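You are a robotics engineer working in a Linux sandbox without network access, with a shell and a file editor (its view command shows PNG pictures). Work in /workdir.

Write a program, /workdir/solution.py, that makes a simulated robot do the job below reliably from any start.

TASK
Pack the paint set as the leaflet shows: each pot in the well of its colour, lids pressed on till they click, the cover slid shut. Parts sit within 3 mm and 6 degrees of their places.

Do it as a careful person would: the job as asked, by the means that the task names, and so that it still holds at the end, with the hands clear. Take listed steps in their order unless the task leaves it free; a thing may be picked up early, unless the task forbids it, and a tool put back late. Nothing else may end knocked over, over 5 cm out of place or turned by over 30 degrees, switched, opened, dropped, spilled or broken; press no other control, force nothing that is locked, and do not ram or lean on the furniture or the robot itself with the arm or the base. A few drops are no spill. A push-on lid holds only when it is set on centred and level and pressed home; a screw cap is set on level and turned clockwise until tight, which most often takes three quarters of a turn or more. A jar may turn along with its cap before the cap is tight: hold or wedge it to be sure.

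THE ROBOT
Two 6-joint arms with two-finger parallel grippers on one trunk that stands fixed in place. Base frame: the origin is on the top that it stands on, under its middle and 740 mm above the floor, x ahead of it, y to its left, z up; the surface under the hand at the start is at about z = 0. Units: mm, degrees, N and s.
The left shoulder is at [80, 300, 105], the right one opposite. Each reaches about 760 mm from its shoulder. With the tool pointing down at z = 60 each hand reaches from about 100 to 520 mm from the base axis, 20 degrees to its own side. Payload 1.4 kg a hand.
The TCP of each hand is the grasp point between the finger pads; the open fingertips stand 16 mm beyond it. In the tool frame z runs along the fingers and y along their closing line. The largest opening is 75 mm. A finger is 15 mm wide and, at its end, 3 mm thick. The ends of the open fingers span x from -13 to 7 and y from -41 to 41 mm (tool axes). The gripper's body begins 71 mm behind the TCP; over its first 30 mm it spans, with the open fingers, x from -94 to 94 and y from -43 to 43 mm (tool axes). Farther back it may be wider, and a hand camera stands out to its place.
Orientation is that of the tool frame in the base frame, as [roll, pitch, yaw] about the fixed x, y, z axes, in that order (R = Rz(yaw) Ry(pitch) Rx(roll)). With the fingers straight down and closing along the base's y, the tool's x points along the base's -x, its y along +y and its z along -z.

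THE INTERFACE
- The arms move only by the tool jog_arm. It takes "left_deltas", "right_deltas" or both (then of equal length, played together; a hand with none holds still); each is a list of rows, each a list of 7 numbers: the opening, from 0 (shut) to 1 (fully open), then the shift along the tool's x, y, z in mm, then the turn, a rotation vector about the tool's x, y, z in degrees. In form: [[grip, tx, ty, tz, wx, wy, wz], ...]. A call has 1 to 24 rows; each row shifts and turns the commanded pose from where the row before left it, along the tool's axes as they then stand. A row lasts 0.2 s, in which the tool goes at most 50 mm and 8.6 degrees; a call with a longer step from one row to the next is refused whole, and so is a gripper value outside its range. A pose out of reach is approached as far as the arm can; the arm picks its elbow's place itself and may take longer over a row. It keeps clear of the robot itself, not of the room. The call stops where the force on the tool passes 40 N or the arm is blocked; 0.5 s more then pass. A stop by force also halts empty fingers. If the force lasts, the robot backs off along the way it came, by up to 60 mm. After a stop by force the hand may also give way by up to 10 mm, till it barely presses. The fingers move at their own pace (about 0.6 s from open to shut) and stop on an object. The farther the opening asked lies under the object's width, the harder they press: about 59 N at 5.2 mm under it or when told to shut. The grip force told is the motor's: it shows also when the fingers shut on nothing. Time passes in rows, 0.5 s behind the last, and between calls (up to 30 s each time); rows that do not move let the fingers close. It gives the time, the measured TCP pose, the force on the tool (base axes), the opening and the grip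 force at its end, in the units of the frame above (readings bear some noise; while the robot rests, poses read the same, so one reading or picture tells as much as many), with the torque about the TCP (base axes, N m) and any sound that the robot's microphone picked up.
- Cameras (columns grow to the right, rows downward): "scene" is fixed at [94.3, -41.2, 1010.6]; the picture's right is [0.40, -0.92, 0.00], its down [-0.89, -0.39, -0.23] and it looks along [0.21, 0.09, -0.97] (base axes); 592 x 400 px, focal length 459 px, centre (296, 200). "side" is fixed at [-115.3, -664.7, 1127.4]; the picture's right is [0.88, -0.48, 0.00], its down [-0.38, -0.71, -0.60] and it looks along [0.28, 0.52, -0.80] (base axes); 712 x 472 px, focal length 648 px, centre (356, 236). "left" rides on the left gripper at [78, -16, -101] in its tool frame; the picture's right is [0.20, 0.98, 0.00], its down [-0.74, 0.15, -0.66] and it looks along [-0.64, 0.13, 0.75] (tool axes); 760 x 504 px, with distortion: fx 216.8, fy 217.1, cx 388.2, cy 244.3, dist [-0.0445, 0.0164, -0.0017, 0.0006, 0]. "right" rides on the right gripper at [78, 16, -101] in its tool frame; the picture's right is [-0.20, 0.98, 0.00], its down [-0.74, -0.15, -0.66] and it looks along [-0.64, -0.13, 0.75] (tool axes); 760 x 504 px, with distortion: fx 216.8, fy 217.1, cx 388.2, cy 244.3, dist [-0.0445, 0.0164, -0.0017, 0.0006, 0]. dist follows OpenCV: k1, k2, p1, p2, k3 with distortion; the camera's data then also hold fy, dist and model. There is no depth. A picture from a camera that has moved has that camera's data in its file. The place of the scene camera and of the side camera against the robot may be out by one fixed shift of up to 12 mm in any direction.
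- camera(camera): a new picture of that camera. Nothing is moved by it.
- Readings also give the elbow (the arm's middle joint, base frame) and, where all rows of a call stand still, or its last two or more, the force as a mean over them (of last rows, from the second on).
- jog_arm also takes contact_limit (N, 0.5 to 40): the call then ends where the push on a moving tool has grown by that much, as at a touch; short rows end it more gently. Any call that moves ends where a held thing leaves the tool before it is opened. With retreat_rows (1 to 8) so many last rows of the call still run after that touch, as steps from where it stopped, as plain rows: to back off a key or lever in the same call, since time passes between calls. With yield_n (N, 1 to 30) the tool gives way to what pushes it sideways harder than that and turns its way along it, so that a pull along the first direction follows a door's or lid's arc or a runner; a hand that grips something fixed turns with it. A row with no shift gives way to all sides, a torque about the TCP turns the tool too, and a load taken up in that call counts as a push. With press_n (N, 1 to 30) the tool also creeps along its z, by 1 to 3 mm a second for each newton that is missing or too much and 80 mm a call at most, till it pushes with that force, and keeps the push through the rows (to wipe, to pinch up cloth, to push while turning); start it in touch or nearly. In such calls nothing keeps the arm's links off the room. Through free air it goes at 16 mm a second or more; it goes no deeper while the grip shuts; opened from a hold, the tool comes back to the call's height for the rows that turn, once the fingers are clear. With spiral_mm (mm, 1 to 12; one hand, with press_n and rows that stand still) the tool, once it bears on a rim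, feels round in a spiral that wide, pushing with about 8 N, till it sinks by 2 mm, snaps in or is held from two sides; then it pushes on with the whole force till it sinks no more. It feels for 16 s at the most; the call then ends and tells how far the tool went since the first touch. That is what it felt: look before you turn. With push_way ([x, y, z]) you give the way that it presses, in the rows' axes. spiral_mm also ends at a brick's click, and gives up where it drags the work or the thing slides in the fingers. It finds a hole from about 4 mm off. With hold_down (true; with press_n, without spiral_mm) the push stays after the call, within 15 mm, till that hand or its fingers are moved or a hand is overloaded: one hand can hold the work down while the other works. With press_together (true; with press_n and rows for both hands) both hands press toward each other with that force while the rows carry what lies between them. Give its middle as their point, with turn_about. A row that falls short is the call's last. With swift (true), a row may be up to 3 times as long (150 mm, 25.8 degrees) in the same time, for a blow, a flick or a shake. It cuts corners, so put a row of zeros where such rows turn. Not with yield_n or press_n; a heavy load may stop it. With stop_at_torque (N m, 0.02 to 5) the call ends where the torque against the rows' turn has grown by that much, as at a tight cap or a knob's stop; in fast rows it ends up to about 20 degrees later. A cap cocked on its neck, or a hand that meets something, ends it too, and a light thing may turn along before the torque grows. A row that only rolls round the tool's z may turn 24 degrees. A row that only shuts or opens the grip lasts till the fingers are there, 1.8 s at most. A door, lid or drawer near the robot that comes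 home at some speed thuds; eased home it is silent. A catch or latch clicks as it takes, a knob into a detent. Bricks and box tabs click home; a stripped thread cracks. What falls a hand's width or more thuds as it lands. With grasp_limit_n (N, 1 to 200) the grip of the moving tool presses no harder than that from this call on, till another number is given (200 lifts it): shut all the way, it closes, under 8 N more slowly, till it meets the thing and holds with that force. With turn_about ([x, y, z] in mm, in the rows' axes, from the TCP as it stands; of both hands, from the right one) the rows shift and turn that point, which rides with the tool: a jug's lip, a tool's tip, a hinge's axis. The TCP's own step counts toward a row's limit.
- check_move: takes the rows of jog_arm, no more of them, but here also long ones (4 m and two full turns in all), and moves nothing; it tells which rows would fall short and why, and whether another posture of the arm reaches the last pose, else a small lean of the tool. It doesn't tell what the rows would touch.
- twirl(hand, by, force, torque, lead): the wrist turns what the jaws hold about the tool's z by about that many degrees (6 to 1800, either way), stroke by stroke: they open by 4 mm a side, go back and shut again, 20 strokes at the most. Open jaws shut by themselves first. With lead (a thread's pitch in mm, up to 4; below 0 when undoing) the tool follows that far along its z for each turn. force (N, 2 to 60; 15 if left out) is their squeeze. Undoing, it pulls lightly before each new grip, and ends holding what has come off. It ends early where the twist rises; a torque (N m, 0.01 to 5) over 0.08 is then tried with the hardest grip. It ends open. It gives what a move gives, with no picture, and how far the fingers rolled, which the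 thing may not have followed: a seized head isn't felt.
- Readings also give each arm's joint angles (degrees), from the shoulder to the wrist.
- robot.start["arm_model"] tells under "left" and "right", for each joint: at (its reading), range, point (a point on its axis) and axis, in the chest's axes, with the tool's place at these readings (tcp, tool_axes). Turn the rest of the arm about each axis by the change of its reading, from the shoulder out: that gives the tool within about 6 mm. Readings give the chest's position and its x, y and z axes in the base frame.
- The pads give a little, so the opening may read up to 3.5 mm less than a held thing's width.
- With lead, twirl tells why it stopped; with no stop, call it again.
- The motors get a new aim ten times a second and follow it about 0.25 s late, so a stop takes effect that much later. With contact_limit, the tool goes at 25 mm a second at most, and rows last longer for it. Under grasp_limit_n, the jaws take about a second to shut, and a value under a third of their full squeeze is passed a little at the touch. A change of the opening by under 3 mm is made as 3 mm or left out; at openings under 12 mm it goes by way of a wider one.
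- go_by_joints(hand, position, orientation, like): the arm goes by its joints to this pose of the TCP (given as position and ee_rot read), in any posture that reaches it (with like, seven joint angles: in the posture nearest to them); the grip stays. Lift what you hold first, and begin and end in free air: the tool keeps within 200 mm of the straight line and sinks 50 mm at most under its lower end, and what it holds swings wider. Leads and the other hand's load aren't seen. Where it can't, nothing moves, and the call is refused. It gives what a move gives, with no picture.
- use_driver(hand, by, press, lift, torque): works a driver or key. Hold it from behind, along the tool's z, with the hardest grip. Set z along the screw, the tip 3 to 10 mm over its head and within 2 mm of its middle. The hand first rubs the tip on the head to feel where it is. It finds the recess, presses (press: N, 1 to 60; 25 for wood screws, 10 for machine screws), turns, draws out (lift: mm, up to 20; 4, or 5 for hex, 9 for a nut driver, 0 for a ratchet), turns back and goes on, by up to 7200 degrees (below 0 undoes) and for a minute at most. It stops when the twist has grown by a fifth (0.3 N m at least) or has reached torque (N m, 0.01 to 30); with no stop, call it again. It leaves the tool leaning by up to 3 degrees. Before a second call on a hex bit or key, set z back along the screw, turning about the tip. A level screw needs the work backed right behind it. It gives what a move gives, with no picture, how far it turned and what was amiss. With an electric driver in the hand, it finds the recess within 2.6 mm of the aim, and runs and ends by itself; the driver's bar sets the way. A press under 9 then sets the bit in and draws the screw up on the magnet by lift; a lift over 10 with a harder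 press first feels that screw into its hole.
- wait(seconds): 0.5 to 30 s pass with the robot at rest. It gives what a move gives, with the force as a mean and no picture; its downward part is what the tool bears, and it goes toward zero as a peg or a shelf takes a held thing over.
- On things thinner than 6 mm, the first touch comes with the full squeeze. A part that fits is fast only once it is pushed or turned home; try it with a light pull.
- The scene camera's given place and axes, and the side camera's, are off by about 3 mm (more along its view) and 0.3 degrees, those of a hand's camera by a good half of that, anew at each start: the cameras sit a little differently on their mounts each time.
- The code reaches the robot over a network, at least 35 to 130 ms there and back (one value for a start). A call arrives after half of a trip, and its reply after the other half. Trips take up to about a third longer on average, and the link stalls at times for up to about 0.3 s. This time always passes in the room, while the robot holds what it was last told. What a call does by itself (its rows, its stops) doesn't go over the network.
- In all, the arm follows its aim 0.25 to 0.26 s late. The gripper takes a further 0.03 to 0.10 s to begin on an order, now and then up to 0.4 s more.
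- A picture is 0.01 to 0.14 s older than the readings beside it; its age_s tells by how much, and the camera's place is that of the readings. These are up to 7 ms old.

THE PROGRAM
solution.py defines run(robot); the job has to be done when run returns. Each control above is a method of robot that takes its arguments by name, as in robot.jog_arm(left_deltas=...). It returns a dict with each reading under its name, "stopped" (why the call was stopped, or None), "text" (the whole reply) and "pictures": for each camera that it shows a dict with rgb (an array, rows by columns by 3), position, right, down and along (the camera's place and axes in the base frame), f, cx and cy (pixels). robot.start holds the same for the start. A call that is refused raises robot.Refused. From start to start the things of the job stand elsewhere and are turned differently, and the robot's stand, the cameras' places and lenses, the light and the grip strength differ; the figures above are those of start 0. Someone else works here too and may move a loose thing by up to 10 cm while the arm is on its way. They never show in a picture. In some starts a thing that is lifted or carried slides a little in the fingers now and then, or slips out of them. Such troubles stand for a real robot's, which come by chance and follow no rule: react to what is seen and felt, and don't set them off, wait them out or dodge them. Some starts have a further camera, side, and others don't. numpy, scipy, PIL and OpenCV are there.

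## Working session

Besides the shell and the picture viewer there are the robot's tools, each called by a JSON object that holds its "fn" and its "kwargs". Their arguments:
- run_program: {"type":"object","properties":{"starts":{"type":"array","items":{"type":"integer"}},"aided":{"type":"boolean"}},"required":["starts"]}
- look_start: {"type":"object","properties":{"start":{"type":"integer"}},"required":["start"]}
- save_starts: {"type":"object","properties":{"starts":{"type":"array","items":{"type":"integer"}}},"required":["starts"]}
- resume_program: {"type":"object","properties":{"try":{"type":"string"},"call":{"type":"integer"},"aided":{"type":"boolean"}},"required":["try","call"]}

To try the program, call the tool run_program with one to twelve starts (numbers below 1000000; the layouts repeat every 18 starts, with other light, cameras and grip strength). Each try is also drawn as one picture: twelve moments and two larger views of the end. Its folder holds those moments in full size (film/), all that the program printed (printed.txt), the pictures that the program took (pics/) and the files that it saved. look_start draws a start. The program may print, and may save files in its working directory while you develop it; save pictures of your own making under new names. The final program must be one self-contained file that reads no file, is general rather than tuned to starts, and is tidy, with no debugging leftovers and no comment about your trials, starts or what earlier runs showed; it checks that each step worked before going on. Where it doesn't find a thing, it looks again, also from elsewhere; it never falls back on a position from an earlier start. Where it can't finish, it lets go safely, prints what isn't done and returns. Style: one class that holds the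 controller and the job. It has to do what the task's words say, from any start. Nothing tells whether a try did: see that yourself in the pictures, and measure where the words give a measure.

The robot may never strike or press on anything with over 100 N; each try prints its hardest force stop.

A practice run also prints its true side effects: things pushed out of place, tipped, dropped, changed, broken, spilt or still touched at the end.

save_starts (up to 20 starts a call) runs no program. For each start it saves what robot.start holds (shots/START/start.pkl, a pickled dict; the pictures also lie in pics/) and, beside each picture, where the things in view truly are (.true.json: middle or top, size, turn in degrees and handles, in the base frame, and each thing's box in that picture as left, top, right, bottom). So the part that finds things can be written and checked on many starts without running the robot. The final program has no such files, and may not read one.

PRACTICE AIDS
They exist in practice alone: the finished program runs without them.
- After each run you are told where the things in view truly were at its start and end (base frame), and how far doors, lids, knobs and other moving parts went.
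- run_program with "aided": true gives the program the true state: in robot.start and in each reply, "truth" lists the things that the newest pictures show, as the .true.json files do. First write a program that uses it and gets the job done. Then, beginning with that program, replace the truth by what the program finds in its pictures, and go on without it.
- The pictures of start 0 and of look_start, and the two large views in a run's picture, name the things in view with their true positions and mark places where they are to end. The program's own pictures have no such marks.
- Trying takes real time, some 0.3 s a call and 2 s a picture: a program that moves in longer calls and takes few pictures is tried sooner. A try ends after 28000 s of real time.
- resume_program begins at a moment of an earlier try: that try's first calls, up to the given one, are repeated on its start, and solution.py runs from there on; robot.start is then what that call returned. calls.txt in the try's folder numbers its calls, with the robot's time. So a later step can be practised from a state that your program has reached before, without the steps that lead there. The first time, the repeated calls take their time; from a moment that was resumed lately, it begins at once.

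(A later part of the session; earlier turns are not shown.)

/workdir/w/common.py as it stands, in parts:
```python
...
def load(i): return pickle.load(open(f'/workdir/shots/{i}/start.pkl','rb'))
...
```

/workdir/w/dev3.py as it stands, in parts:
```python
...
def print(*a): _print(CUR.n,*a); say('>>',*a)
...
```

{"fn": "run_program", "kwargs": {"starts": [186,187,188,189,190,191,198,199,200,201,202,203]}}

```text
start 186: the program ran to its end; ended at 578 s after 358 calls; force stops 0; side effects: none; picture: runs/058_start186/film.png
truly, at the start (base frame, mm): paint case middle [288.0, -302.0, 26.0], turned -91.0 degrees; long divider middle [300.0, -38.0, 14.0], turned 0.0 degrees; short divider middle [300.0, -73.0, 14.0], turned 0.0 degrees; short divider middle [300.0, -108.0, 14.0], turned 0.0 degrees; short divider middle [300.0, -143.0, 14.0], turned 0.0 degrees; paint pot middle [479.0, -265.0, 16.0], turned -109.0 degrees; paint pot middle [147.0, -170.0, 16.0], turned -117.0 degrees; paint pot middle [404.0, -336.0, 16.0], turned 164.0 degrees; paint pot middle [473.0, -417.0, 16.0], turned 148.0 degrees; chunky brush middle [245.0, -469.0, 6.0], turned -3.0 degrees; sliding cover middle [265.0, -677.0, 10.0], turned -13.0 degrees; pot lid middle [131.0, -420.0, 6.0], turned -77.0 degrees; pot lid middle [415.0, -223.0, 6.0], turned 128.0 degrees; pot lid middle [558.0, -533.0, 6.0], turned 134.0 degrees; pot lid middle [311.0, -541.0, 6.0], turned 79.0 degrees; night light base middle [300.0, 335.0, 9.0], turned -90.0 degrees
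truly, at the end (base frame, mm): paint case middle [287.0, -304.0, 26.0], turned -91.0 degrees; long divider middle [271.0, -303.0, 21.0], turned 89.0 degrees; short divider middle [288.0, -261.0, 21.0], turned -1.0 degrees; short divider middle [287.0, -304.0, 21.0], turned -1.0 degrees; short divider middle [286.0, -347.0, 21.0], turned -1.0 degrees; paint pot middle [309.0, -240.0, 20.0], turned -23.0 degrees; paint pot middle [308.0, -283.0, 20.0], turned -55.0 degrees; paint pot middle [307.0, -325.0, 20.0], turned 73.0 degrees; paint pot middle [306.0, -368.0, 20.0], turned 74.0 degrees; chunky brush middle [250.0, -302.0, 29.0], turned -91.0 degrees; sliding cover middle [287.0, -305.0, 54.0], turned 89.0 degrees; pot lid middle [306.0, -368.0, 35.0], turned -168.0 degrees; pot lid middle [307.0, -325.0, 35.0], turned 21.0 degrees; pot lid middle [309.0, -240.0, 35.0], turned 70.0 degrees; pot lid middle [308.0, -283.0, 35.0], turned -147.0 degrees; large raindrop piece middle [247.0, -855.0, 141.0], turned -105.0 degrees
The paint set is packed.

start 187: the program ran to its end; ended at 482 s after 330 calls; force stops 0; side effects: none; picture: runs/058_start187/film.png
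truly, at the start (base frame, mm): paint case middle [296.0, -389.0, 26.0], turned -88.0 degrees; long divider middle [300.0, -88.0, 14.0], turned 0.0 degrees; short divider middle [300.0, -123.0, 14.0], turned 0.0 degrees; short divider middle [300.0, -158.0, 14.0], turned 0.0 degrees; short divider middle [300.0, -193.0, 14.0], turned 0.0 degrees; paint pot middle [415.0, -632.0, 16.0], turned 151.0 degrees; paint pot middle [470.0, -435.0, 16.0], turned 89.0 degrees; paint pot middle [193.0, -473.0, 16.0], turned 17.0 degrees; paint pot middle [296.0, -558.0, 16.0], turned 103.0 degrees; chunky brush middle [411.0, -374.0, 6.0], turned 92.0 degrees; sliding cover middle [231.0, -741.0, 10.0], turned 9.0 degrees; pot lid middle [476.0, -271.0, 6.0], turned 14.0 degrees; pot lid middle [78.0, -573.0, 6.0], turned -56.0 degrees; pot lid middle [479.0, -369.0, 6.0], turned 88.0 degrees; pot lid middle [433.0, -522.0, 6.0], turned 130.0 degrees; night light base middle [300.0, 285.0, 9.0], turned -90.0 degrees
truly, at the end (base frame, mm): paint case middle [295.0, -390.0, 26.0], turned -88.0 degrees; long divider middle [279.0, -391.0, 21.0], turned -88.0 degrees; short divider middle [293.0, -347.0, 21.0], turned 2.0 degrees; short divider middle [294.0, -390.0, 21.0], turned 2.0 degrees; short divider middle [296.0, -433.0, 21.0], turned 2.0 degrees; paint pot middle [312.0, -325.0, 20.0], turned 108.0 degrees; paint pot middle [314.0, -368.0, 20.0], turned 16.0 degrees; paint pot middle [315.0, -411.0, 20.0], turned 7.0 degrees; paint pot middle [317.0, -454.0, 20.0], turned -133.0 degrees; chunky brush middle [257.0, -391.0, 29.0], turned -88.0 degrees; sliding cover middle [294.0, -392.0, 54.0], turned 92.0 degrees; pot lid middle [314.0, -368.0, 35.0], turned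 -73.0 degrees; pot lid middle [317.0, -454.0, 35.0], turned -54.0 degrees; pot lid middle [312.0, -325.0, 35.0], turned 15.0 degrees; pot lid middle [315.0, -411.0, 35.0], turned 72.0 degrees
The paint set is packed.

start 188: the program ran to its end; ended at 548 s after 352 calls; force stops 0; side effects: none; picture: runs/058_start188/film.png
truly, at the start (base frame, mm): paint case middle [286.0, -56.0, 26.0], turned -101.0 degrees; long divider middle [300.0, 212.0, 14.0], turned 0.0 degrees; short divider middle [300.0, 177.0, 14.0], turned 0.0 degrees; short divider middle [300.0, 142.0, 14.0], turned 0.0 degrees; short divider middle [300.0, 107.0, 14.0], turned 0.0 degrees; paint pot middle [102.0, -99.0, 16.0], turned -176.0 degrees; paint pot middle [412.0, -121.0, 16.0], turned 178.0 degrees; paint pot middle [417.0, 4.0, 16.0], turned -148.0 degrees; paint pot middle [195.0, -209.0, 16.0], turned 85.0 degrees; chunky brush middle [468.0, -132.0, 6.0], turned 95.0 degrees; sliding cover middle [428.0, -420.0, 10.0], turned -74.0 degrees; pot lid middle [374.0, -207.0, 6.0], turned 65.0 degrees; pot lid middle [114.0, -205.0, 6.0], turned 104.0 degrees; pot lid middle [291.0, -296.0, 6.0], turned 172.0 degrees; pot lid middle [365.0, -267.0, 6.0], turned -111.0 degrees; roof plate middle [325.0, 405.0, 15.0], turned -90.0 degrees
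truly, at the end (base frame, mm): paint case middle [286.0, -55.0, 26.0], turned -100.0 degrees; long divider middle [271.0, -52.0, 21.0], turned -100.0 degrees; short divider middle [293.0, -12.0, 21.0], turned -10.0 degrees; short divider middle [286.0, -54.0, 21.0], turned -10.0 degrees; short divider middle [279.0, -97.0, 21.0], turned -10.0 degrees; paint pot middle [318.0, 6.0, 20.0], turned 171.0 degrees; paint pot middle [310.0, -37.0, 20.0], turned -131.0 degrees; paint pot middle [303.0, -79.0, 20.0], turned -113.0 degrees; paint pot middle [296.0, -122.0, 20.0], turned 162.0 degrees; chunky brush middle [249.0, -49.0, 29.0], turned -100.0 degrees; sliding cover middle [286.0, -56.0, 54.0], turned -100.0 degrees; pot lid middle [310.0, -37.0, 35.0], turned 130.0 degrees; pot lid middle [296.0, -122.0, 35.0], turned -159.0 degrees; pot lid middle [318.0, 6.0, 35.0], turned -108.0 degrees; pot lid middle [303.0, -79.0, 35.0], turned -32.0 degrees; large raindrop piece middle [247.0, -605.0, 141.0], turned -105.0 degrees
The paint set is packed.

start 189: the program ran to its end; ended at 627 s after 380 calls; force stops 0; side effects: none; picture: runs/058_start189/film.png
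truly, at the start (base frame, mm): paint case middle [293.0, -87.0, 26.0], turned -91.0 degrees; long divider middle [300.0, 212.0, 14.0], turned 0.0 degrees; short divider middle [300.0, 177.0, 14.0], turned 0.0 degrees; short divider middle [300.0, 142.0, 14.0], turned 0.0 degrees; short divider middle [300.0, 107.0, 14.0], turned 0.0 degrees; paint pot middle [111.0, -25.0, 16.0], turned 14.0 degrees; paint pot middle [324.0, -258.0, 16.0], turned 109.0 degrees; paint pot middle [397.0, -219.0, 16.0], turned -114.0 degrees; paint pot middle [153.0, 44.0, 16.0], turned 166.0 degrees; chunky brush middle [449.0, 78.0, 6.0], turned -76.0 degrees; sliding cover middle [243.0, -443.0, 10.0], turned -177.0 degrees; pot lid middle [409.0, -120.0, 6.0], turned -149.0 degrees; pot lid middle [58.0, -153.0, 6.0], turned 119.0 degrees; pot lid middle [455.0, -291.0, 6.0], turned -112.0 degrees; pot lid middle [134.0, -124.0, 6.0], turned -34.0 degrees; roof plate middle [325.0, 405.0, 15.0], turned -90.0 degrees
truly, at the end (base frame, mm): paint case middle [291.0, -85.0, 26.0], turned -91.0 degrees; long divider middle [275.0, -84.0, 21.0], turned -91.0 degrees; short divider middle [291.0, -41.0, 21.0], turned -1.0 degrees; short divider middle [291.0, -85.0, 21.0], turned -1.0 degrees; short divider middle [290.0, -128.0, 21.0], turned 0.0 degrees; paint pot middle [313.0, -21.0, 20.0], turned 1.0 degrees; paint pot middle [311.0, -64.0, 20.0], turned 180.0 degrees; paint pot middle [311.0, -107.0, 20.0], turned -45.0 degrees; paint pot middle [310.0, -150.0, 20.0], turned 177.0 degrees; chunky brush middle [254.0, -85.0, 29.0], turned -91.0 degrees; sliding cover middle [291.0, -86.0, 54.0], turned -91.0 degrees; pot lid middle [311.0, -107.0, 35.0], turned -91.0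 degrees; pot lid middle [311.0, -64.0, 35.0], turned 147.0 degrees; pot lid middle [310.0, -150.0, 35.0], turned -24.0 degrees; pot lid middle [313.0, -21.0, 35.0], turned -63.0 degrees; large raindrop piece middle [247.0, -605.0, 141.0], turned -105.0 degrees
The paint set is packed.

start 190: the program ran to its end; ended at 571 s after 362 calls; force stops 0; side effects: none; picture: runs/058_start190/film.png
truly, at the start (base frame, mm): paint case middle [365.0, -35.0, 26.0], turned -104.0 degrees; long divider middle [300.0, 212.0, 14.0], turned 0.0 degrees; short divider middle [300.0, 177.0, 14.0], turned 0.0 degrees; short divider middle [300.0, 142.0, 14.0], turned 0.0 degrees; short divider middle [300.0, 107.0, 14.0], turned 0.0 degrees; paint pot middle [413.0, -212.0, 16.0], turned -71.0 degrees; paint pot middle [244.0, -96.0, 16.0], turned 160.0 degrees; paint pot middle [136.0, 68.0, 16.0], turned -16.0 degrees; paint pot middle [268.0, -207.0, 16.0], turned 83.0 degrees; chunky brush middle [130.0, -40.0, 8.0], turned -175.0 degrees; sliding cover middle [328.0, -345.0, 10.0], turned -85.0 degrees; pot lid middle [172.0, -267.0, 6.0], turned -105.0 degrees; pot lid middle [7.0, -112.0, 6.0], turned 44.0 degrees; pot lid middle [382.0, -484.0, 6.0], turned 65.0 degrees; pot lid middle [209.0, -194.0, 6.0], turned 177.0 degrees; roof plate middle [325.0, 405.0, 15.0], turned -90.0 degrees
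truly, at the end (base frame, mm): paint case middle [363.0, -33.0, 26.0], turned -103.0 degrees; long divider middle [347.0, -29.0, 21.0], turned -103.0 degrees; short divider middle [373.0, 9.0, 21.0], turned -13.0 degrees; short divider middle [363.0, -33.0, 21.0], turned -13.0 degrees; short divider middle [354.0, -75.0, 21.0], turned -13.0 degrees; paint pot middle [397.0, 25.0, 20.0], turned -8.0 degrees; paint pot middle [387.0, -16.0, 20.0], turned -139.0 degrees; paint pot middle [377.0, -58.0, 20.0], turned -14.0 degrees; paint pot middle [368.0, -100.0, 20.0], turned 130.0 degrees; chunky brush middle [327.0, -26.0, 29.0], turned -103.0 degrees; sliding cover middle [363.0, -35.0, 54.0], turned -103.0 degrees; pot lid middle [368.0, -100.0, 35.0], turned 17.0 degrees; pot lid middle [387.0, -16.0, 35.0], turned 32.0 degrees; pot lid middle [377.0, -58.0, 35.0], turned 158.0 degrees; pot lid middle [397.0, 25.0, 35.0], turned -120.0 degrees; large raindrop piece middle [247.0, -605.0, 141.0], turned -105.0 degrees
The paint set is packed.

start 191: the program ran to its end; ended at 804 s after 424 calls; force stops 0; side effects: none; picture: runs/058_start191/film.png
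truly, at the start (base frame, mm): paint case middle [308.0, -130.0, 26.0], turned -92.0 degrees; long divider middle [300.0, 112.0, 14.0], turned 0.0 degrees; short divider middle [300.0, 77.0, 14.0], turned 0.0 degrees; short divider middle [300.0, 42.0, 14.0], turned 0.0 degrees; short divider middle [300.0, 7.0, 14.0], turned 0.0 degrees; paint pot middle [199.0, -341.0, 16.0], turned -161.0 degrees; paint pot middle [429.0, -27.0, 16.0], turned 36.0 degrees; paint pot middle [418.0, -216.0, 16.0], turned 72.0 degrees; paint pot middle [310.0, -464.0, 16.0], turned 125.0 degrees; chunky brush middle [314.0, -285.0, 6.0], turned 29.0 degrees; sliding cover middle [152.0, -463.0, 10.0], turned -3.0 degrees; pot lid middle [442.0, -140.0, 6.0], turned 16.0 degrees; pot lid middle [130.0, -189.0, 6.0], turned 134.0 degrees; pot lid middle [123.0, -2.0, 6.0], turned -55.0 degrees; pot lid middle [428.0, -440.0, 6.0], turned 42.0 degrees; roof plate middle [325.0, 305.0, 15.0], turned -90.0 degrees
truly, at the end (base frame, mm): paint case middle [306.0, -127.0, 26.0], turned -92.0 degrees; long divider middle [290.0, -126.0, 21.0], turned -92.0 degrees; short divider middle [307.0, -84.0, 21.0], turned -2.0 degrees; short divider middle [306.0, -127.0, 21.0], turned -2.0 degrees; short divider middle [305.0, -170.0, 21.0], turned -2.0 degrees; paint pot middle [328.0, -62.0, 20.0], turned -13.0 degrees; paint pot middle [327.0, -105.0, 20.0], turned 95.0 degrees; paint pot middle [325.0, -150.0, 20.0], turned 142.0 degrees; paint pot middle [324.0, -193.0, 20.0], turned -116.0 degrees; chunky brush middle [269.0, -126.0, 29.0], turned -92.0 degrees; sliding cover middle [306.0, -129.0, 54.0], turned 88.0 degrees; pot lid middle [325.0, -150.0, 35.0], turned 91.0 degrees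; pot lid middle [328.0, -62.0, 35.0], turned -153.0 degrees; pot lid middle [327.0, -105.0, 35.0], turned -42.0 degrees; pot lid middle [324.0, -193.0, 35.0], turned 147.0 degrees; large raindrop piece middle [247.0, -705.0, 141.0], turned -105.0 degrees
The paint set is packed.

start 198: the program ran to its end; ended at 516 s after 345 calls; force stops 0; side effects: none; picture: runs/058_start198/film.png
truly, at the start (base frame, mm): paint case middle [318.0, 82.0, 26.0], turned -85.0 degrees; long divider middle [300.0, 312.0, 14.0], turned 0.0 degrees; short divider middle [300.0, 277.0, 14.0], turned 0.0 degrees; short divider middle [300.0, 242.0, 14.0], turned 0.0 degrees; short divider middle [300.0, 207.0, 14.0], turned 0.0 degrees; paint pot middle [446.0, -49.0, 16.0], turned 110.0 degrees; paint pot middle [462.0, 154.0, 16.0], turned 57.0 degrees; paint pot middle [353.0, -139.0, 16.0], turned 165.0 degrees; paint pot middle [113.0, 81.0, 16.0], turned 134.0 degrees; chunky brush middle [263.0, -71.0, 6.0], turned 15.0 degrees; sliding cover middle [267.0, -298.0, 10.0], turned -83.0 degrees; pot lid middle [448.0, 254.0, 6.0], turned 48.0 degrees; pot lid middle [59.0, -71.0, 6.0], turned -174.0 degrees; pot lid middle [225.0, -152.0, 6.0], turned 53.0 degrees; pot lid middle [128.0, 14.0, 6.0], turned 124.0 degrees; umbrella piece middle [363.0, -506.0, 141.0], turned -70.0 degrees
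truly, at the end (base frame, mm): paint case middle [318.0, 84.0, 26.0], turned -84.0 degrees; long divider middle [302.0, 82.0, 21.0], turned -84.0 degrees; short divider middle [314.0, 126.0, 21.0], turned 5.0 degrees; short divider middle [318.0, 84.0, 21.0], turned 6.0 degrees; short divider middle [322.0, 41.0, 21.0], turned 5.0 degrees; paint pot middle [332.0, 150.0, 20.0], turned 71.0 degrees; paint pot middle [336.0, 107.0, 20.0], turned -13.0 degrees; paint pot middle [340.0, 64.0, 20.0], turned 129.0 degrees; paint pot middle [344.0, 21.0, 20.0], turned 124.0 degrees; chunky brush middle [281.0, 79.0, 29.0], turned -84.0 degrees; sliding cover middle [319.0, 82.0, 54.0], turned -84.0 degrees; pot lid middle [336.0, 107.0, 35.0], turned -42.0 degrees; pot lid middle [340.0, 64.0, 35.0], turned 102.0 degrees; pot lid middle [344.0, 21.0, 35.0], turned 43.0 degrees; pot lid middle [332.0, 150.0, 35.0], turned 114.0 degrees; large raindrop piece middle [247.0, -505.0, 141.0], turned -105.0 degrees
cover: a place is out of the right arm's reach
The paint set is packed.

start 199: the program ran to its end; ended at 561 s after 340 calls; force stops 0; side effects: none; picture: runs/058_start199/film.png
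truly, at the start (base frame, mm): paint case middle [405.0, -131.0, 26.0], turned -76.0 degrees; long divider middle [300.0, 112.0, 14.0], turned 0.0 degrees; short divider middle [300.0, 77.0, 14.0], turned 0.0 degrees; short divider middle [300.0, 42.0, 14.0], turned 0.0 degrees; short divider middle [300.0, 7.0, 14.0], turned 0.0 degrees; paint pot middle [198.0, -289.0, 16.0], turned -5.0 degrees; paint pot middle [472.0, -283.0, 16.0], turned 24.0 degrees; paint pot middle [471.0, -453.0, 16.0], turned 55.0 degrees; paint pot middle [119.0, -156.0, 16.0], turned 31.0 degrees; chunky brush middle [260.0, -144.0, 6.0], turned 112.0 degrees; sliding cover middle [182.0, -515.0, 10.0], turned -66.0 degrees; pot lid middle [278.0, -290.0, 6.0], turned -139.0 degrees; pot lid middle [145.0, -223.0, 6.0], turned 53.0 degrees; pot lid middle [515.0, -372.0, 6.0], turned 60.0 degrees; pot lid middle [363.0, -367.0, 6.0], turned 88.0 degrees; roof plate middle [325.0, 305.0, 15.0], turned -90.0 degrees
truly, at the end (base frame, mm): paint case middle [403.0, -132.0, 26.0], turned -76.0 degrees; long divider middle [388.0, -136.0, 21.0], turned 104.0 degrees; short divider middle [393.0, -91.0, 21.0], turned 14.0 degrees; short divider middle [403.0, -132.0, 21.0], turned 14.0 degrees; short divider middle [414.0, -174.0, 21.0], turned 14.0 degrees; paint pot middle [407.0, -64.0, 20.0], turned 130.0 degrees; paint pot middle [418.0, -106.0, 20.0], turned 125.0 degrees; paint pot middle [428.0, -148.0, 20.0], turned 174.0 degrees; paint pot middle [439.0, -190.0, 20.0], turned -60.0 degrees; chunky brush middle [367.0, -141.0, 29.0], turned -76.0 degrees; sliding cover middle [404.0, -133.0, 54.0], turned -76.0 degrees; pot lid middle [407.0, -64.0, 35.0], turned -20.0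 degrees; pot lid middle [439.0, -190.0, 35.0], turned 172.0 degrees; pot lid middle [418.0, -106.0, 35.0], turned -169.0 degrees; large raindrop piece middle [247.0, -705.0, 141.0], turned -105.0 degrees; cap bead middle [187.0, 460.0, 9.0], turned -90.0 degrees
The paint set is packed.

start 200: the program ran to its end; ended at 559 s after 361 calls; force stops 0; side effects: none; picture: runs/058_start200/film.png
truly, at the start (base frame, mm): paint case middle [321.0, -56.0, 26.0], turned 92.0 degrees; long divider middle [300.0, 212.0, 14.0], turned 0.0 degrees; short divider middle [300.0, 177.0, 14.0], turned 0.0 degrees; short divider middle [300.0, 142.0, 14.0], turned 0.0 degrees; short divider middle [300.0, 107.0, 14.0], turned 0.0 degrees; paint pot middle [207.0, -370.0, 16.0], turned -120.0 degrees; paint pot middle [481.0, -31.0, 16.0], turned 176.0 degrees; paint pot middle [472.0, -117.0, 16.0], turned -125.0 degrees; paint pot middle [300.0, -259.0, 16.0], turned 61.0 degrees; chunky brush middle [171.0, -170.0, 6.0], turned -44.0 degrees; sliding cover middle [385.0, -420.0, 10.0], turned 124.0 degrees; pot lid middle [433.0, 80.0, 6.0], turned -133.0 degrees; pot lid middle [98.0, -26.0, 6.0], turned -99.0 degrees; pot lid middle [438.0, -261.0, 6.0], turned -15.0 degrees; pot lid middle [439.0, -178.0, 6.0], turned -164.0 degrees; roof plate middle [325.0, 405.0, 15.0], turned -90.0 degrees
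truly, at the end (base frame, mm): paint case middle [339.0, -48.0, 26.0], turned -180.0 degrees; long divider middle [339.0, -31.0, 21.0], turned 0.0 degrees; short divider middle [382.0, -47.0, 21.0], turned -90.0 degrees; short divider middle [339.0, -47.0, 21.0], turned -90.0 degrees; short divider middle [296.0, -48.0, 21.0], turned -90.0 degrees; paint pot middle [404.0, -67.0, 20.0], turned -60.0 degrees; paint pot middle [361.0, -67.0, 20.0], turned 132.0 degrees; paint pot middle [318.0, -67.0, 20.0], turned -149.0 degrees; paint pot middle [274.0, -68.0, 20.0], turned 48.0 degrees; chunky brush middle [338.0, -10.0, 29.0], turned -180.0 degrees; sliding cover middle [337.0, -47.0, 54.0], turned -180.0 degrees; pot lid middle [361.0, -67.0, 35.0], turned -148.0 degrees; pot lid middle [404.0, -67.0, 35.0], turned 141.0 degrees; pot lid middle [318.0, -67.0, 35.0], turned -15.0 degrees; pot lid middle [274.0, -68.0, 35.0], turned -180.0 degrees; large raindrop piece middle [247.0, -605.0, 141.0], turned -105.0 degrees
The paint set is packed.

start 201: the program ran to its end; ended at 698 s after 400 calls; force stops 0; side effects: none; picture: runs/058_start201/film.png
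truly, at the start (base frame, mm): paint case middle [353.0, 33.0, 26.0], turned -12.0 degrees; long divider middle [300.0, 312.0, 14.0], turned 0.0 degrees; short divider middle [300.0, 277.0, 14.0], turned 0.0 degrees; short divider middle [300.0, 242.0, 14.0], turned 0.0 degrees; short divider middle [300.0, 207.0, 14.0], turned 0.0 degrees; paint pot middle [205.0, -143.0, 16.0], turned -36.0 degrees; paint pot middle [550.0, -218.0, 16.0], turned 151.0 degrees; paint pot middle [202.0, -70.0, 16.0], turned 116.0 degrees; paint pot middle [93.0, -64.0, 16.0], turned -150.0 degrees; chunky brush middle [147.0, 190.0, 6.0], turned -109.0 degrees; sliding cover middle [271.0, -346.0, 10.0], turned -3.0 degrees; pot lid middle [244.0, -198.0, 6.0], turned 82.0 degrees; pot lid middle [397.0, -121.0, 6.0], turned 144.0 degrees; pot lid middle [327.0, -139.0, 6.0], turned -156.0 degrees; pot lid middle [420.0, -197.0, 6.0], turned 144.0 degrees; umbrella piece middle [363.0, -506.0, 141.0], turned -70.0 degrees
truly, at the end (base frame, mm): paint case middle [365.0, 25.0, 26.0], turned -59.0 degrees; long divider middle [351.0, 17.0, 21.0], turned -59.0 degrees; short divider middle [342.0, 62.0, 21.0], turned 31.0 degrees; short divider middle [365.0, 25.0, 21.0], turned 31.0 degrees; short divider middle [387.0, -11.0, 21.0], turned 31.0 degrees; paint pot middle [349.0, 91.0, 20.0], turned -17.0 degrees; paint pot middle [372.0, 54.0, 20.0], turned -118.0 degrees; paint pot middle [394.0, 17.0, 20.0], turned 135.0 degrees; paint pot middle [416.0, -19.0, 20.0], turned -115.0 degrees; chunky brush middle [333.0, 6.0, 29.0], turned -59.0 degrees; sliding cover middle [366.0, 24.0, 54.0], turned 121.0 degrees; pot lid middle [349.0, 91.0, 35.0], turned 97.0 degrees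; pot lid middle [394.0, 17.0, 35.0], turned 130.0 degrees; pot lid middle [372.0, 54.0, 35.0], turned -140.0 degrees; pot lid middle [416.0, -19.0, 35.0], turned -125.0 degrees; large raindrop piece middle [247.0, -505.0, 141.0], turned -105.0 degrees
The paint set is packed.

start 202: the program ran to its end; ended at 648 s after 401 calls; force stops 0; side effects: none; picture: runs/058_start202/film.png
truly, at the start (base frame, mm): paint case middle [391.0, 25.0, 26.0], turned -154.0 degrees; long divider middle [300.0, 312.0, 14.0], turned 0.0 degrees; short divider middle [300.0, 277.0, 14.0], turned 0.0 degrees; short divider middle [300.0, 242.0, 14.0], turned 0.0 degrees; short divider middle [300.0, 207.0, 14.0], turned 0.0 degrees; paint pot middle [430.0, -252.0, 16.0], turned -174.0 degrees; paint pot middle [54.0, -138.0, 16.0], turned -14.0 degrees; paint pot middle [122.0, -63.0, 16.0], turned 40.0 degrees; paint pot middle [453.0, -126.0, 16.0], turned -20.0 degrees; chunky brush middle [91.0, 177.0, 6.0], turned -168.0 degrees; sliding cover middle [306.0, -292.0, 10.0], turned 93.0 degrees; pot lid middle [70.0, 130.0, 6.0], turned 4.0 degrees; pot lid middle [379.0, -154.0, 6.0], turned 122.0 degrees; pot lid middle [214.0, -128.0, 6.0], turned -140.0 degrees; pot lid middle [212.0, -65.0, 6.0], turned -75.0 degrees; umbrella piece middle [363.0, -506.0, 141.0], turned -70.0 degrees
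truly, at the end (base frame, mm): paint case middle [392.0, 25.0, 26.0], turned -153.0 degrees; long divider middle [384.0, 39.0, 21.0], turned 27.0 degrees; short divider middle [430.0, 44.0, 21.0], turned -63.0 degrees; short divider middle [391.0, 25.0, 21.0], turned -63.0 degrees; short divider middle [353.0, 5.0, 21.0], turned -63.0 degrees; paint pot middle [458.0, 37.0, 20.0], turned -150.0 degrees; paint pot middle [420.0, 16.0, 20.0], turned -47.0 degrees; paint pot middle [382.0, -3.0, 20.0], turned -9.0 degrees; paint pot middle [344.0, -22.0, 20.0], turned -20.0 degrees; chunky brush middle [375.0, 58.0, 29.0], turned -153.0 degrees; sliding cover middle [391.0, 24.0, 54.0], turned 27.0 degrees; pot lid middle [458.0, 37.0, 35.0], turned 75.0 degrees; pot lid middle [382.0, -3.0, 35.0], turned -53.0 degrees; pot lid middle [420.0, 16.0, 35.0], turned -2.0 degrees; umbrella knob middle [205.0, 480.0, 18.0], turned -90.0 degrees; umbrella piece middle [254.0, -591.0, 141.0], turned -81.0 degrees
The paint set is packed.

start 203: the program ran to its end; ended at 611 s after 384 calls; force stops 0; side effects: none; picture: runs/058_start203/film.png
truly, at the start (base frame, mm): paint case middle [392.0, -42.0, 26.0], turned 7.0 degrees; long divider middle [300.0, 212.0, 14.0], turned 0.0 degrees; short divider middle [300.0, 177.0, 14.0], turned 0.0 degrees; short divider middle [300.0, 142.0, 14.0], turned 0.0 degrees; short divider middle [300.0, 107.0, 14.0], turned 0.0 degrees; paint pot middle [230.0, -191.0, 16.0], turned 133.0 degrees; paint pot middle [411.0, -167.0, 16.0], turned 44.0 degrees; paint pot middle [307.0, -171.0, 16.0], turned -164.0 degrees; paint pot middle [303.0, -263.0, 16.0], turned 172.0 degrees; chunky brush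 middle [126.0, -43.0, 6.0], turned -123.0 degrees; sliding cover middle [310.0, -429.0, 10.0], turned -7.0 degrees; pot lid middle [240.0, -1.0, 6.0], turned -15.0 degrees; pot lid middle [403.0, 80.0, 6.0], turned -8.0 degrees; pot lid middle [182.0, -257.0, 6.0], turned 34.0 degrees; pot lid middle [464.0, -284.0, 6.0], turned -27.0 degrees; roof plate middle [325.0, 405.0, 15.0], turned -90.0 degrees
truly, at the end (base frame, mm): paint case middle [389.0, -21.0, 26.0], turned -90.0 degrees; long divider middle [373.0, -21.0, 21.0], turned -90.0 degrees; short divider middle [389.0, 22.0, 21.0], turned 0.0 degrees; short divider middle [389.0, -21.0, 21.0], turned 0.0 degrees; short divider middle [389.0, -64.0, 21.0], turned 0.0 degrees; paint pot middle [409.0, 43.0, 20.0], turned 153.0 degrees; paint pot middle [410.0, 0.0, 20.0], turned 119.0 degrees; paint pot middle [410.0, -42.0, 20.0], turned -105.0 degrees; paint pot middle [410.0, -85.0, 20.0], turned -115.0 degrees; chunky brush middle [352.0, -20.0, 29.0], turned -90.0 degrees; sliding cover middle [390.0, -23.0, 54.0], turned 90.0 degrees; pot lid middle [410.0, 0.0, 35.0], turned -59.0 degrees; pot lid middle [409.0, 43.0, 35.0], turned -66.0 degrees; pot lid middle [410.0, -85.0, 35.0], turned 123.0 degrees; pot lid middle [410.0, -42.0, 35.0], turned 48.0 degrees; large raindrop piece middle [247.0, -605.0, 141.0], turned -105.0 degrees
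The paint set is packed.
```

```bash
cd /workdir && ls runs/058_start199 runs/058_start199/film; cat w/fin.py; cat > w/off58.py <<'EOF'
import numpy as np
D={
186:((287,-304,-91),[(271,-303,89)],[(288,-261,-1),(287,-304,-1),(286,-347,-1)],[(309,-240),(308,-283),(307,-325),(306,-368)],(250,-302,-91),(287,-305,89)),
187:((295,-390,-88),[(279,-391,-88)],[(293,-347,2),(294,-390,2),(296,-433,2)],[(312,-325),(314,-368),(315,-411),(317,-454)],(257,-391,-88),(294,-392,92)),
188:((286,-55,-100),[(271,-52,-100)],[(293,-12,-10),(286,-54,-10),(279,-97,-10)],[(318,6),(310,-37),(303,-79),(296,-122)],(249,-49,-100),(286,-56,-100)),
189:((291,-85,-91),[(275,-84,-91)],[(291,-41,-1),(291,-85,-1),(290,-128,0)],[(313,-21),(311,-64),(311,-107),(310,-150)],(254,-85,-91),(291,-86,-91)),
190:((363,-33,-103),[(347,-29,-103)],[(373,9,-13),(363,-33,-13),(354,-75,-13)],[(397,25),(387,-16),(377,-58),(368,-100)],(327,-26,-103),(363,-35,-103)),
191:((306,-127,-92),[(290,-126,-92)],[(307,-84,-2),(306,-127,-2),(305,-170,-2)],[(328,-62),(327,-105),(325,-150),(324,-193)],(269,-126,-92),(306,-129,88)),
198:((318,84,-84),[(302,82,-84)],[(314,126,5),(318,84,6),(322,41,5)],[(332,150),(336,107),(340,64),(344,21)],(281,79,-84),(319,82,-84)),
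199:((403,-132,-76),[(388,-136,104)],[(393,-91,14),(403,-132,14),(414,-174,14)],[(407,-64),(418,-106),(428,-148),(439,-190)],(367,-141,-76),(404,-133,-76)),
200:((339,-48,-180),[(339,-31,0)],[(382,-47,-90),(339,-47,-90),(296,-48,-90)],[(404,-67),(361,-67),(318,-67),(274,-68)],(338,-10,-180),(337,-47,-180)),
201:((365,25,-59),[(351,17,-59)],[(342,62,31),(365,25,31),(387,-11,31)],[(349,91),(372,54),(394,17),(416,-19)],(333,6,-59),(366,24,121)),
202:((392,25,-153),[(384,39,27)],[(430,44,-63),(391,25,-63),(353,5,-63)],[(458,37),(420,16),(382,-3),(344,-22)],(375,58,-153),(391,24,27)),
203:((389,-21,-90),[(373,-21,-90)],[(389,22,0),(389,-21,0),(389,-64,0)],[(409,43),(410,0),(410,-42),(410,-85)],(352,-20,-90),(390,-23,90)),
}
for s,(c,l,sh,p,b,cv) in D.items():
    a=np.radians(c[2]);R=np.array([[np.cos(a),np.sin(a)],[-np.sin(a),np.cos(a)]])
    f=lambda q:np.round(R@(np.array(q[:2])-c[:2]),1)
    print(s,'long',f(l[0]),'short',*[f(q) for q in sh],'pots',*[f(q) for q in p],'brush',f(b),'cover',f(cv))
EOF
python w/off58.py
```

```text
runs/058_start199:
calls.txt
film
film.png
pics
printed.txt
solution.py

runs/058_start199/film:
00_0s.png
01_23s.png
02_52s.png
03_81s.png
04_108s.png
05_140s.png
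06_178s.png
07_222s.png
08_277s.png
09_365s.png
10_452s.png
11_561s.png
import sys,glob,cv2,numpy as np
run=sys.argv[1]; k=int(sys.argv[2]); ims=[]
for d in sorted(glob.glob(f'/workdir/runs/{run}_*')):
    fs=sorted(glob.glob(d+'/pics/*.png'),key=lambda f:int(f.split('/')[-1].split('_')[0]))
    im=cv2.imread(fs[-k])[0:330,130:650].copy(); cv2.putText(im,d[-3:]+' '+fs[-k].split('/')[-1][:-4],(4,18),0,.6,(0,255,0),2); ims.append(im)
while len(ims)%3: ims.append(0*ims[0])
cv2.imwrite('/workdir/w/m.png',np.vstack([np.hstack(ims[i:i+3]) for i in range(0,len(ims),3)]))
186 long [ -0.7 -16. ] short [-43.    0.2] [0. 0.] [43.  -0.2] pots [-64.4  20.9] [-21.4  20.6] [20.6 20.4] [63.7 20.1] brush [ -1.4 -37. ] cover [1. 0.]
187 long [  0.4 -16. ] short [-43.   -0.5] [-0. -1.] [43.  -0.5] pots [-64.4  19.3] [-21.3  19.8] [21.7 19.3] [64.7 19.8] brush [ -0.3 -38. ] cover [ 2.  -1.1]
188 long [ -0.3 -15.3] short [-43.6  -0.6] [-1.  -0.2] [42.6  0.4] pots [-65.6  20.9] [-21.9  20.5] [20.7 20.9] [64.2 21.5] brush [  0.5 -37.5] cover [1.  0.2]
189 long [ -0.7 -16. ] short [-44.   -0.8] [0. 0.] [43.  -0.2] pots [-64.4  20.9] [-21.3  19.6] [21.6 20.4] [64.7 20.1] brush [  0.6 -37. ] cover [1. 0.]
190 long [ -0.3 -16.5] short [-43.2   0.3] [0. 0.] [42.9  0.7] pots [-64.2  20.1] [-22.   19.6] [21.2 19.3] [64.2 19.9] brush [  1.3 -36.7] cover [1.9 0.4]
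191 long [ -0.4 -16. ] short [-43.   -0.5] [0. 0.] [43.   0.5] pots [-65.7  19.7] [-22.7  20.2] [22.3 19.8] [65.3 20.3] brush [  0.3 -37. ] cover [2.  0.1]
198 long [  0.3 -16.1] short [-42.2   0.4] [0. 0.] [43.2 -0.5] pots [-64.2  20.8] [-21.   20.3] [22.2 19.8] [65.4 19.3] brush [  1.1 -37.3] cover [2.1 0.8]
199 long [  0.3 -15.5] short [-42.2   0.2] [0. 0.] [43.4  0.5] pots [-65.   20.3] [-21.6  20.8] [21.6 20.4] [65.  20.9] brush [  0.  -37.1] cover [1.2 0.7]
200 long [ -0. -17.] short [-43.  -1.] [-0. -1.] [43. -0.] pots [-65.  19.] [-22.  19.] [21. 19.] [65. 20.] brush [  1. -38.] cover [ 2. -1.]
201 long [ -0.4 -16.1] short [-43.6  -0.7] [0. 0.] [42.2  0.3] pots [-64.8  20.3] [-21.3  20.9] [21.8 20.7] [64.  21.1] brush [ -0.2 -37.2] cover [1.4 0.3]
202 long [  0.8 -16.1] short [-42.5   0.3] [ 0.9 -0.5] [43.8  0.1] pots [-64.3  19.3] [-20.9  20.7] [21.6 20.4] [64.1 20.1] brush [  0.2 -37.1] cover [1.3 0.4]
203 long [ -0. -16.] short [-43.   0.] [0. 0.] [43. -0.] pots [-64.  20.] [-21.  21.] [21. 21.] [64. 21.] brush [ -1. -37.] cover [2. 1.]
```

View /workdir/runs/058_start199/film.png

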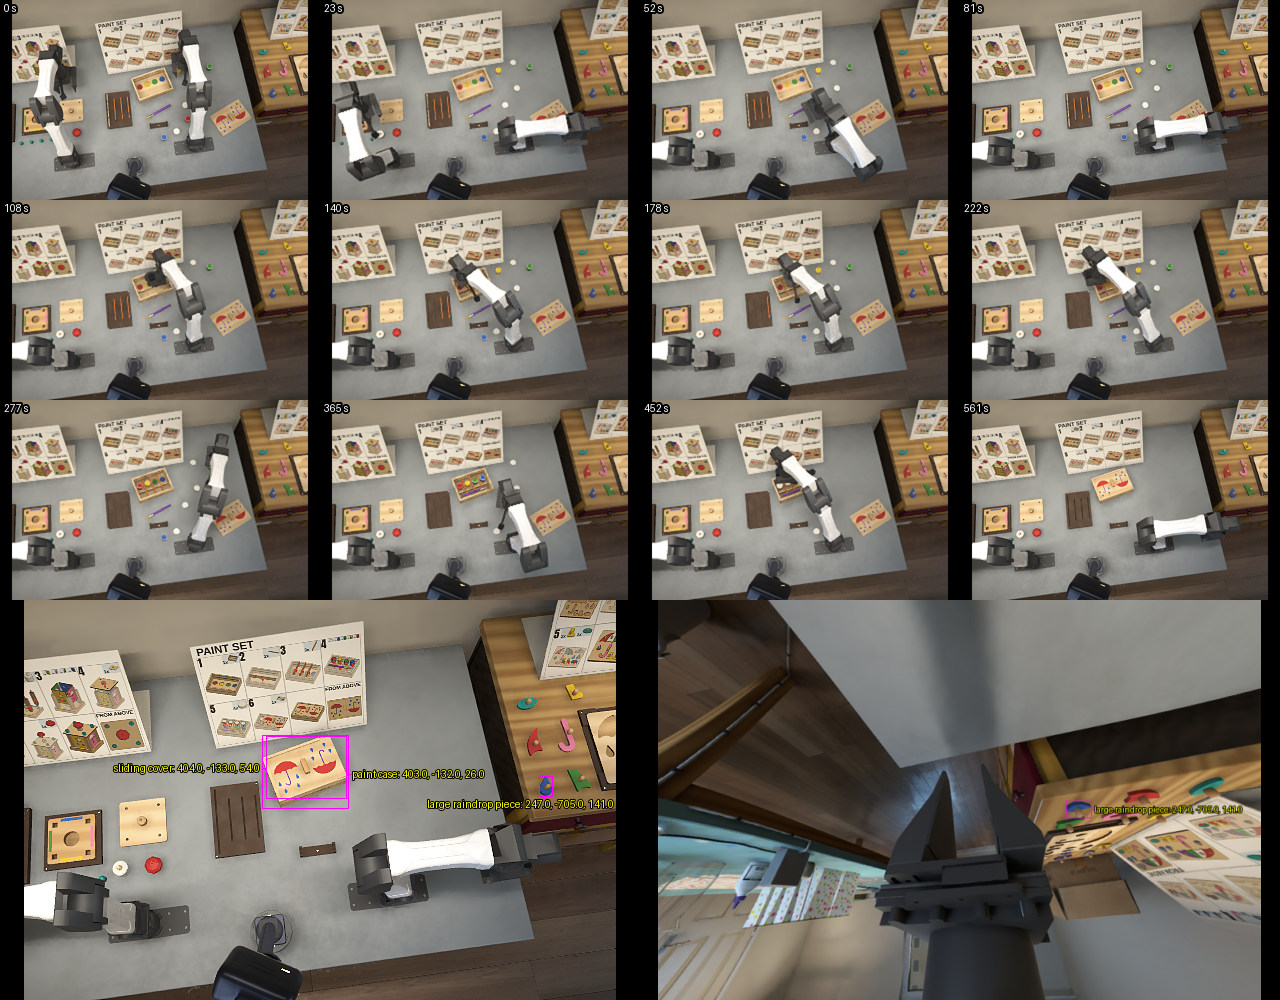

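```bash
cd /workdir && for s in 199 202; do ls runs/058_start$s/pics/*.png | sed 's/.*\///' | sort -n | tail -16 | tr '\n' ' '; echo; done; cat > w/tail2.py <<'EOF'
import glob,cv2,numpy as np
ims=[]
for s in (199,202):
    fs=sorted(glob.glob(f'/workdir/runs/058_start{s}/pics/*.png'),key=lambda f:int(f.split('/')[-1].split('_')[0]))
    for f in fs[-12:]:
        im=cv2.imread(f)[0:330,160:610].copy(); im=cv2.resize(im,(315,231)); cv2.putText(im,f'{s} '+f.split('/')[-1][:-4],(4,18),0,.5,(0,255,0),2); ims.append(im)
cv2.imwrite('/workdir/w/m.png',np.vstack([np.hstack(ims[i:i+6]) for i in range(0,len(ims),6)]))
EOF
python w/tail2.py
```

```text
325_right.png 327_right.png 331_right.png 334_right.png 336_right.png 338_right.png 352_right.png 355_right.png 357_right.png 361_right.png 363_right.png 365_right.png 368_right.png 370_right.png 375_right.png 377_right.png 
380_right.png 384_right.png 386_right.png 388_right.png 400_right.png 402_right.png 406_right.png 419_left.png 421_left.png 425_left.png 427_left.png 429_left.png 431_left.png 433_left.png 438_left.png 441_left.png 
```

View /workdir/w/m.png

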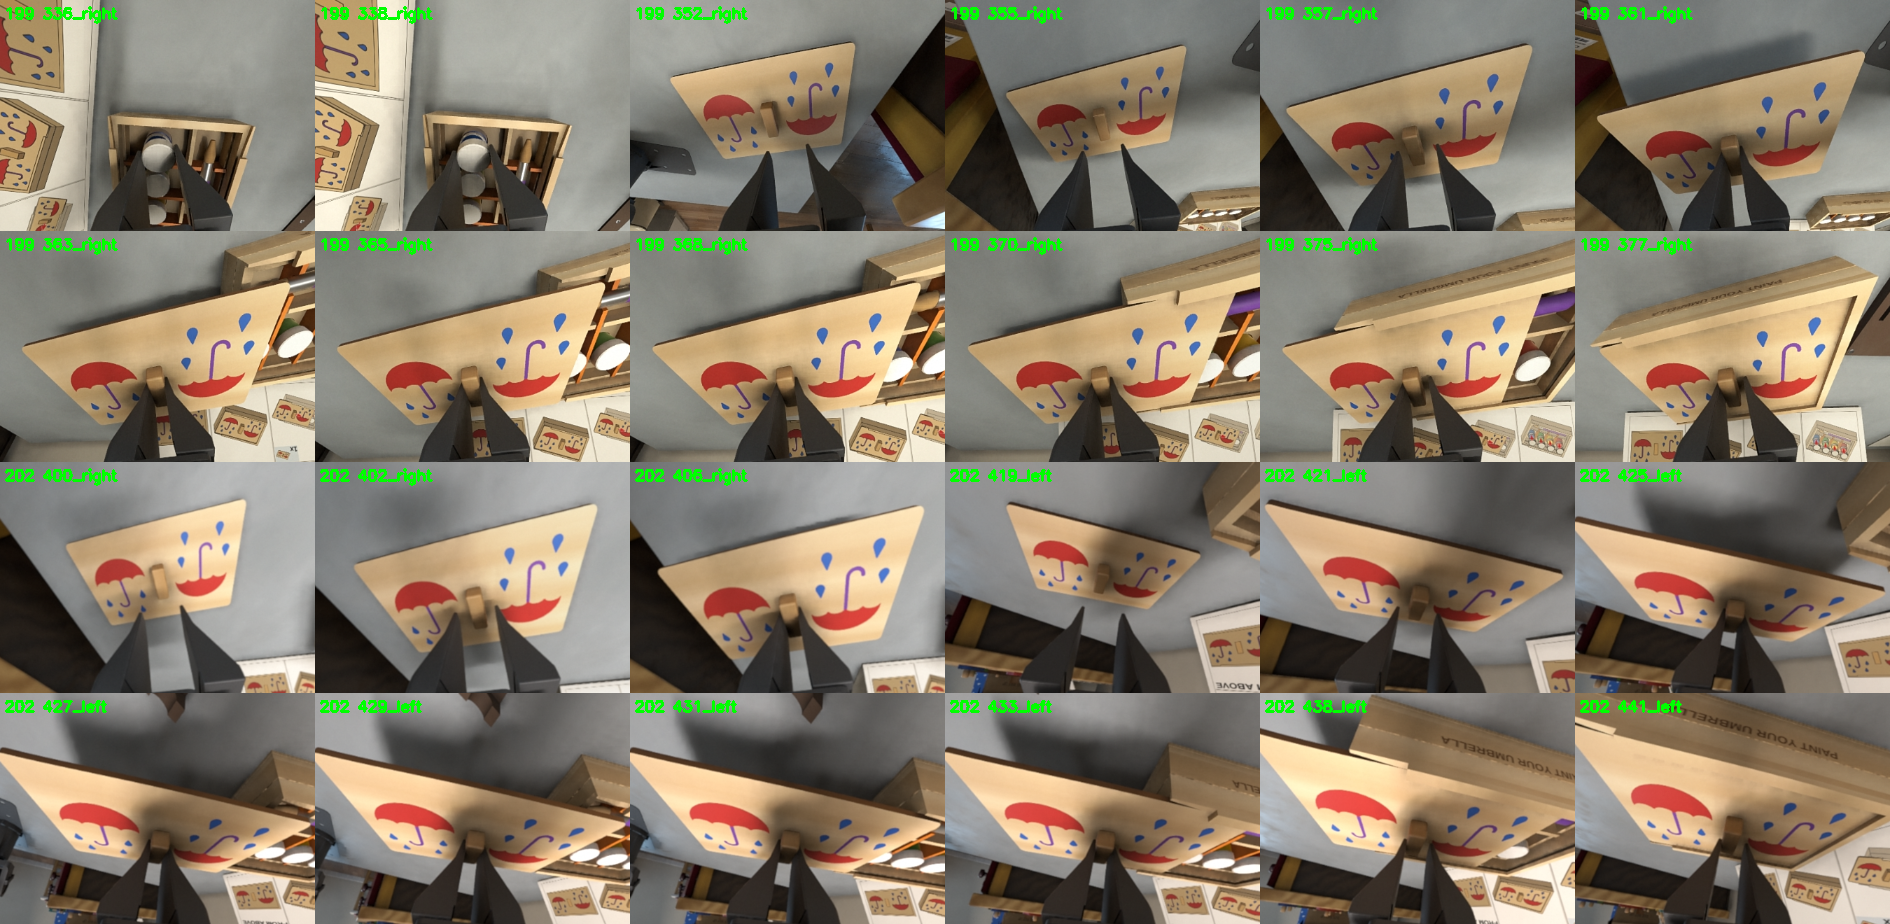

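```bash
cd /workdir && cat > w/col58.py <<'EOF'
import glob,cv2,json,numpy as np
C={186:(288,-302,-91),187:(296,-389,-88),188:(286,-56,-101),189:(293,-87,-91),190:(365,-35,-104),191:(308,-130,-92),198:(318,82,-85),199:(405,-131,-76),200:(321,-56,92),201:(353,33,-12),202:(391,25,-154),203:(392,-42,7)}
P={186:[(479,-265),(147,-170),(404,-336),(473,-417)],187:[(415,-632),(470,-435),(193,-473),(296,-558)],188:[(102,-99),(412,-121),(417,4),(195,-209)],189:[(111,-25),(324,-258),(397,-219),(153,44)],
190:[(413,-212),(244,-96),(136,68),(268,-207)],191:[(199,-341),(429,-27),(418,-216),(310,-464)],198:[(446,-49),(462,154),(353,-139),(113,81)],199:[(198,-289),(472,-283),(471,-453),(119,-156)],
200:[(207,-370),(481,-31),(472,-117),(300,-259)],201:[(205,-143),(550,-218),(202,-70),(93,-64)],202:[(430,-252),(54,-138),(122,-63),(453,-126)],203:[(230,-191),(411,-167),(307,-171),(303,-263)]}
def proj(j,p):
    d=np.asarray(p,float)-j['position']; z=d@np.array(j['along'])
    return np.stack([j['cx']+j['f']*(d@np.array(j['right']))/z,j['cy']+j['f']*(d@np.array(j['down']))/z],-1)
rows=[]
for s,c in C.items():
    fs=sorted(glob.glob(f'/workdir/runs/058_start{s}/pics/*scene.png'),key=lambda f:int(f.split('/')[-1].split('_')[0]))
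    f=[f for f in fs if not f.split('/')[-1].startswith('000')][0]
    j=json.load(open(f[:-4]+'.json')); im=cv2.imread(f)
    a=np.radians(c[2]); u,v=np.meshgrid(np.linspace(-100,100,400),np.linspace(50,-10,120))
    g=np.stack([c[0]+u*np.cos(a)-v*np.sin(a),c[1]+u*np.sin(a)+v*np.cos(a),0*u+5],-1); m=proj(j,g).astype(np.float32)
    top=cv2.remap(im,m[...,0],m[...,1],cv2.INTER_CUBIC); cv2.putText(top,str(s),(2,16),0,.6,(0,255,0),2)
    low=np.zeros((70,400,3),np.uint8)
    for k,p in enumerate(P[s]):
        u,v=np.meshgrid(np.linspace(-35,35,70),np.linspace(-35,35,70)); m=proj(j,np.stack([p[0]+u,p[1]+v,0*u+25],-1)).astype(np.float32)
        x=int(200+2*(-64.5+43*k))-35; low[:,x:x+70]=cv2.remap(im,m[...,0],m[...,1],cv2.INTER_CUBIC)
    rows.append(np.vstack([top,low,np.zeros((10,400,3),np.uint8)]))
M=np.vstack([np.hstack(rows[i:i+4]) for i in range(0,12,4)])
ex=np.hstack([cv2.resize(cv2.imread(f'/workdir/runs/058_start202/pics/{n}.png')[60:360,220:620],(400,300)) for n in ('384_right','386_right','388_right')]+[cv2.resize(cv2.imread('/workdir/runs/058_start202/pics/427_left.png')[150:375,460:760],(400,300))])
cv2.imwrite('/workdir/w/m.png',np.vstack([M,ex]))
EOF
python w/col58.py; cat runs/058_start198/printed.txt; grep -c . runs/058_*/printed.txt; cmp solution.py runs/058_start203/solution.py && echo same
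```

```text
cover: a place is out of the right arm's reach
The paint set is packed.
runs/058_start186/printed.txt:1
runs/058_start187/printed.txt:1
runs/058_start188/printed.txt:1
runs/058_start189/printed.txt:1
runs/058_start190/printed.txt:1
runs/058_start191/printed.txt:1
runs/058_start198/printed.txt:2
runs/058_start199/printed.txt:1
runs/058_start200/printed.txt:1
runs/058_start201/printed.txt:1
runs/058_start202/printed.txt:1
runs/058_start203/printed.txt:1
same
```

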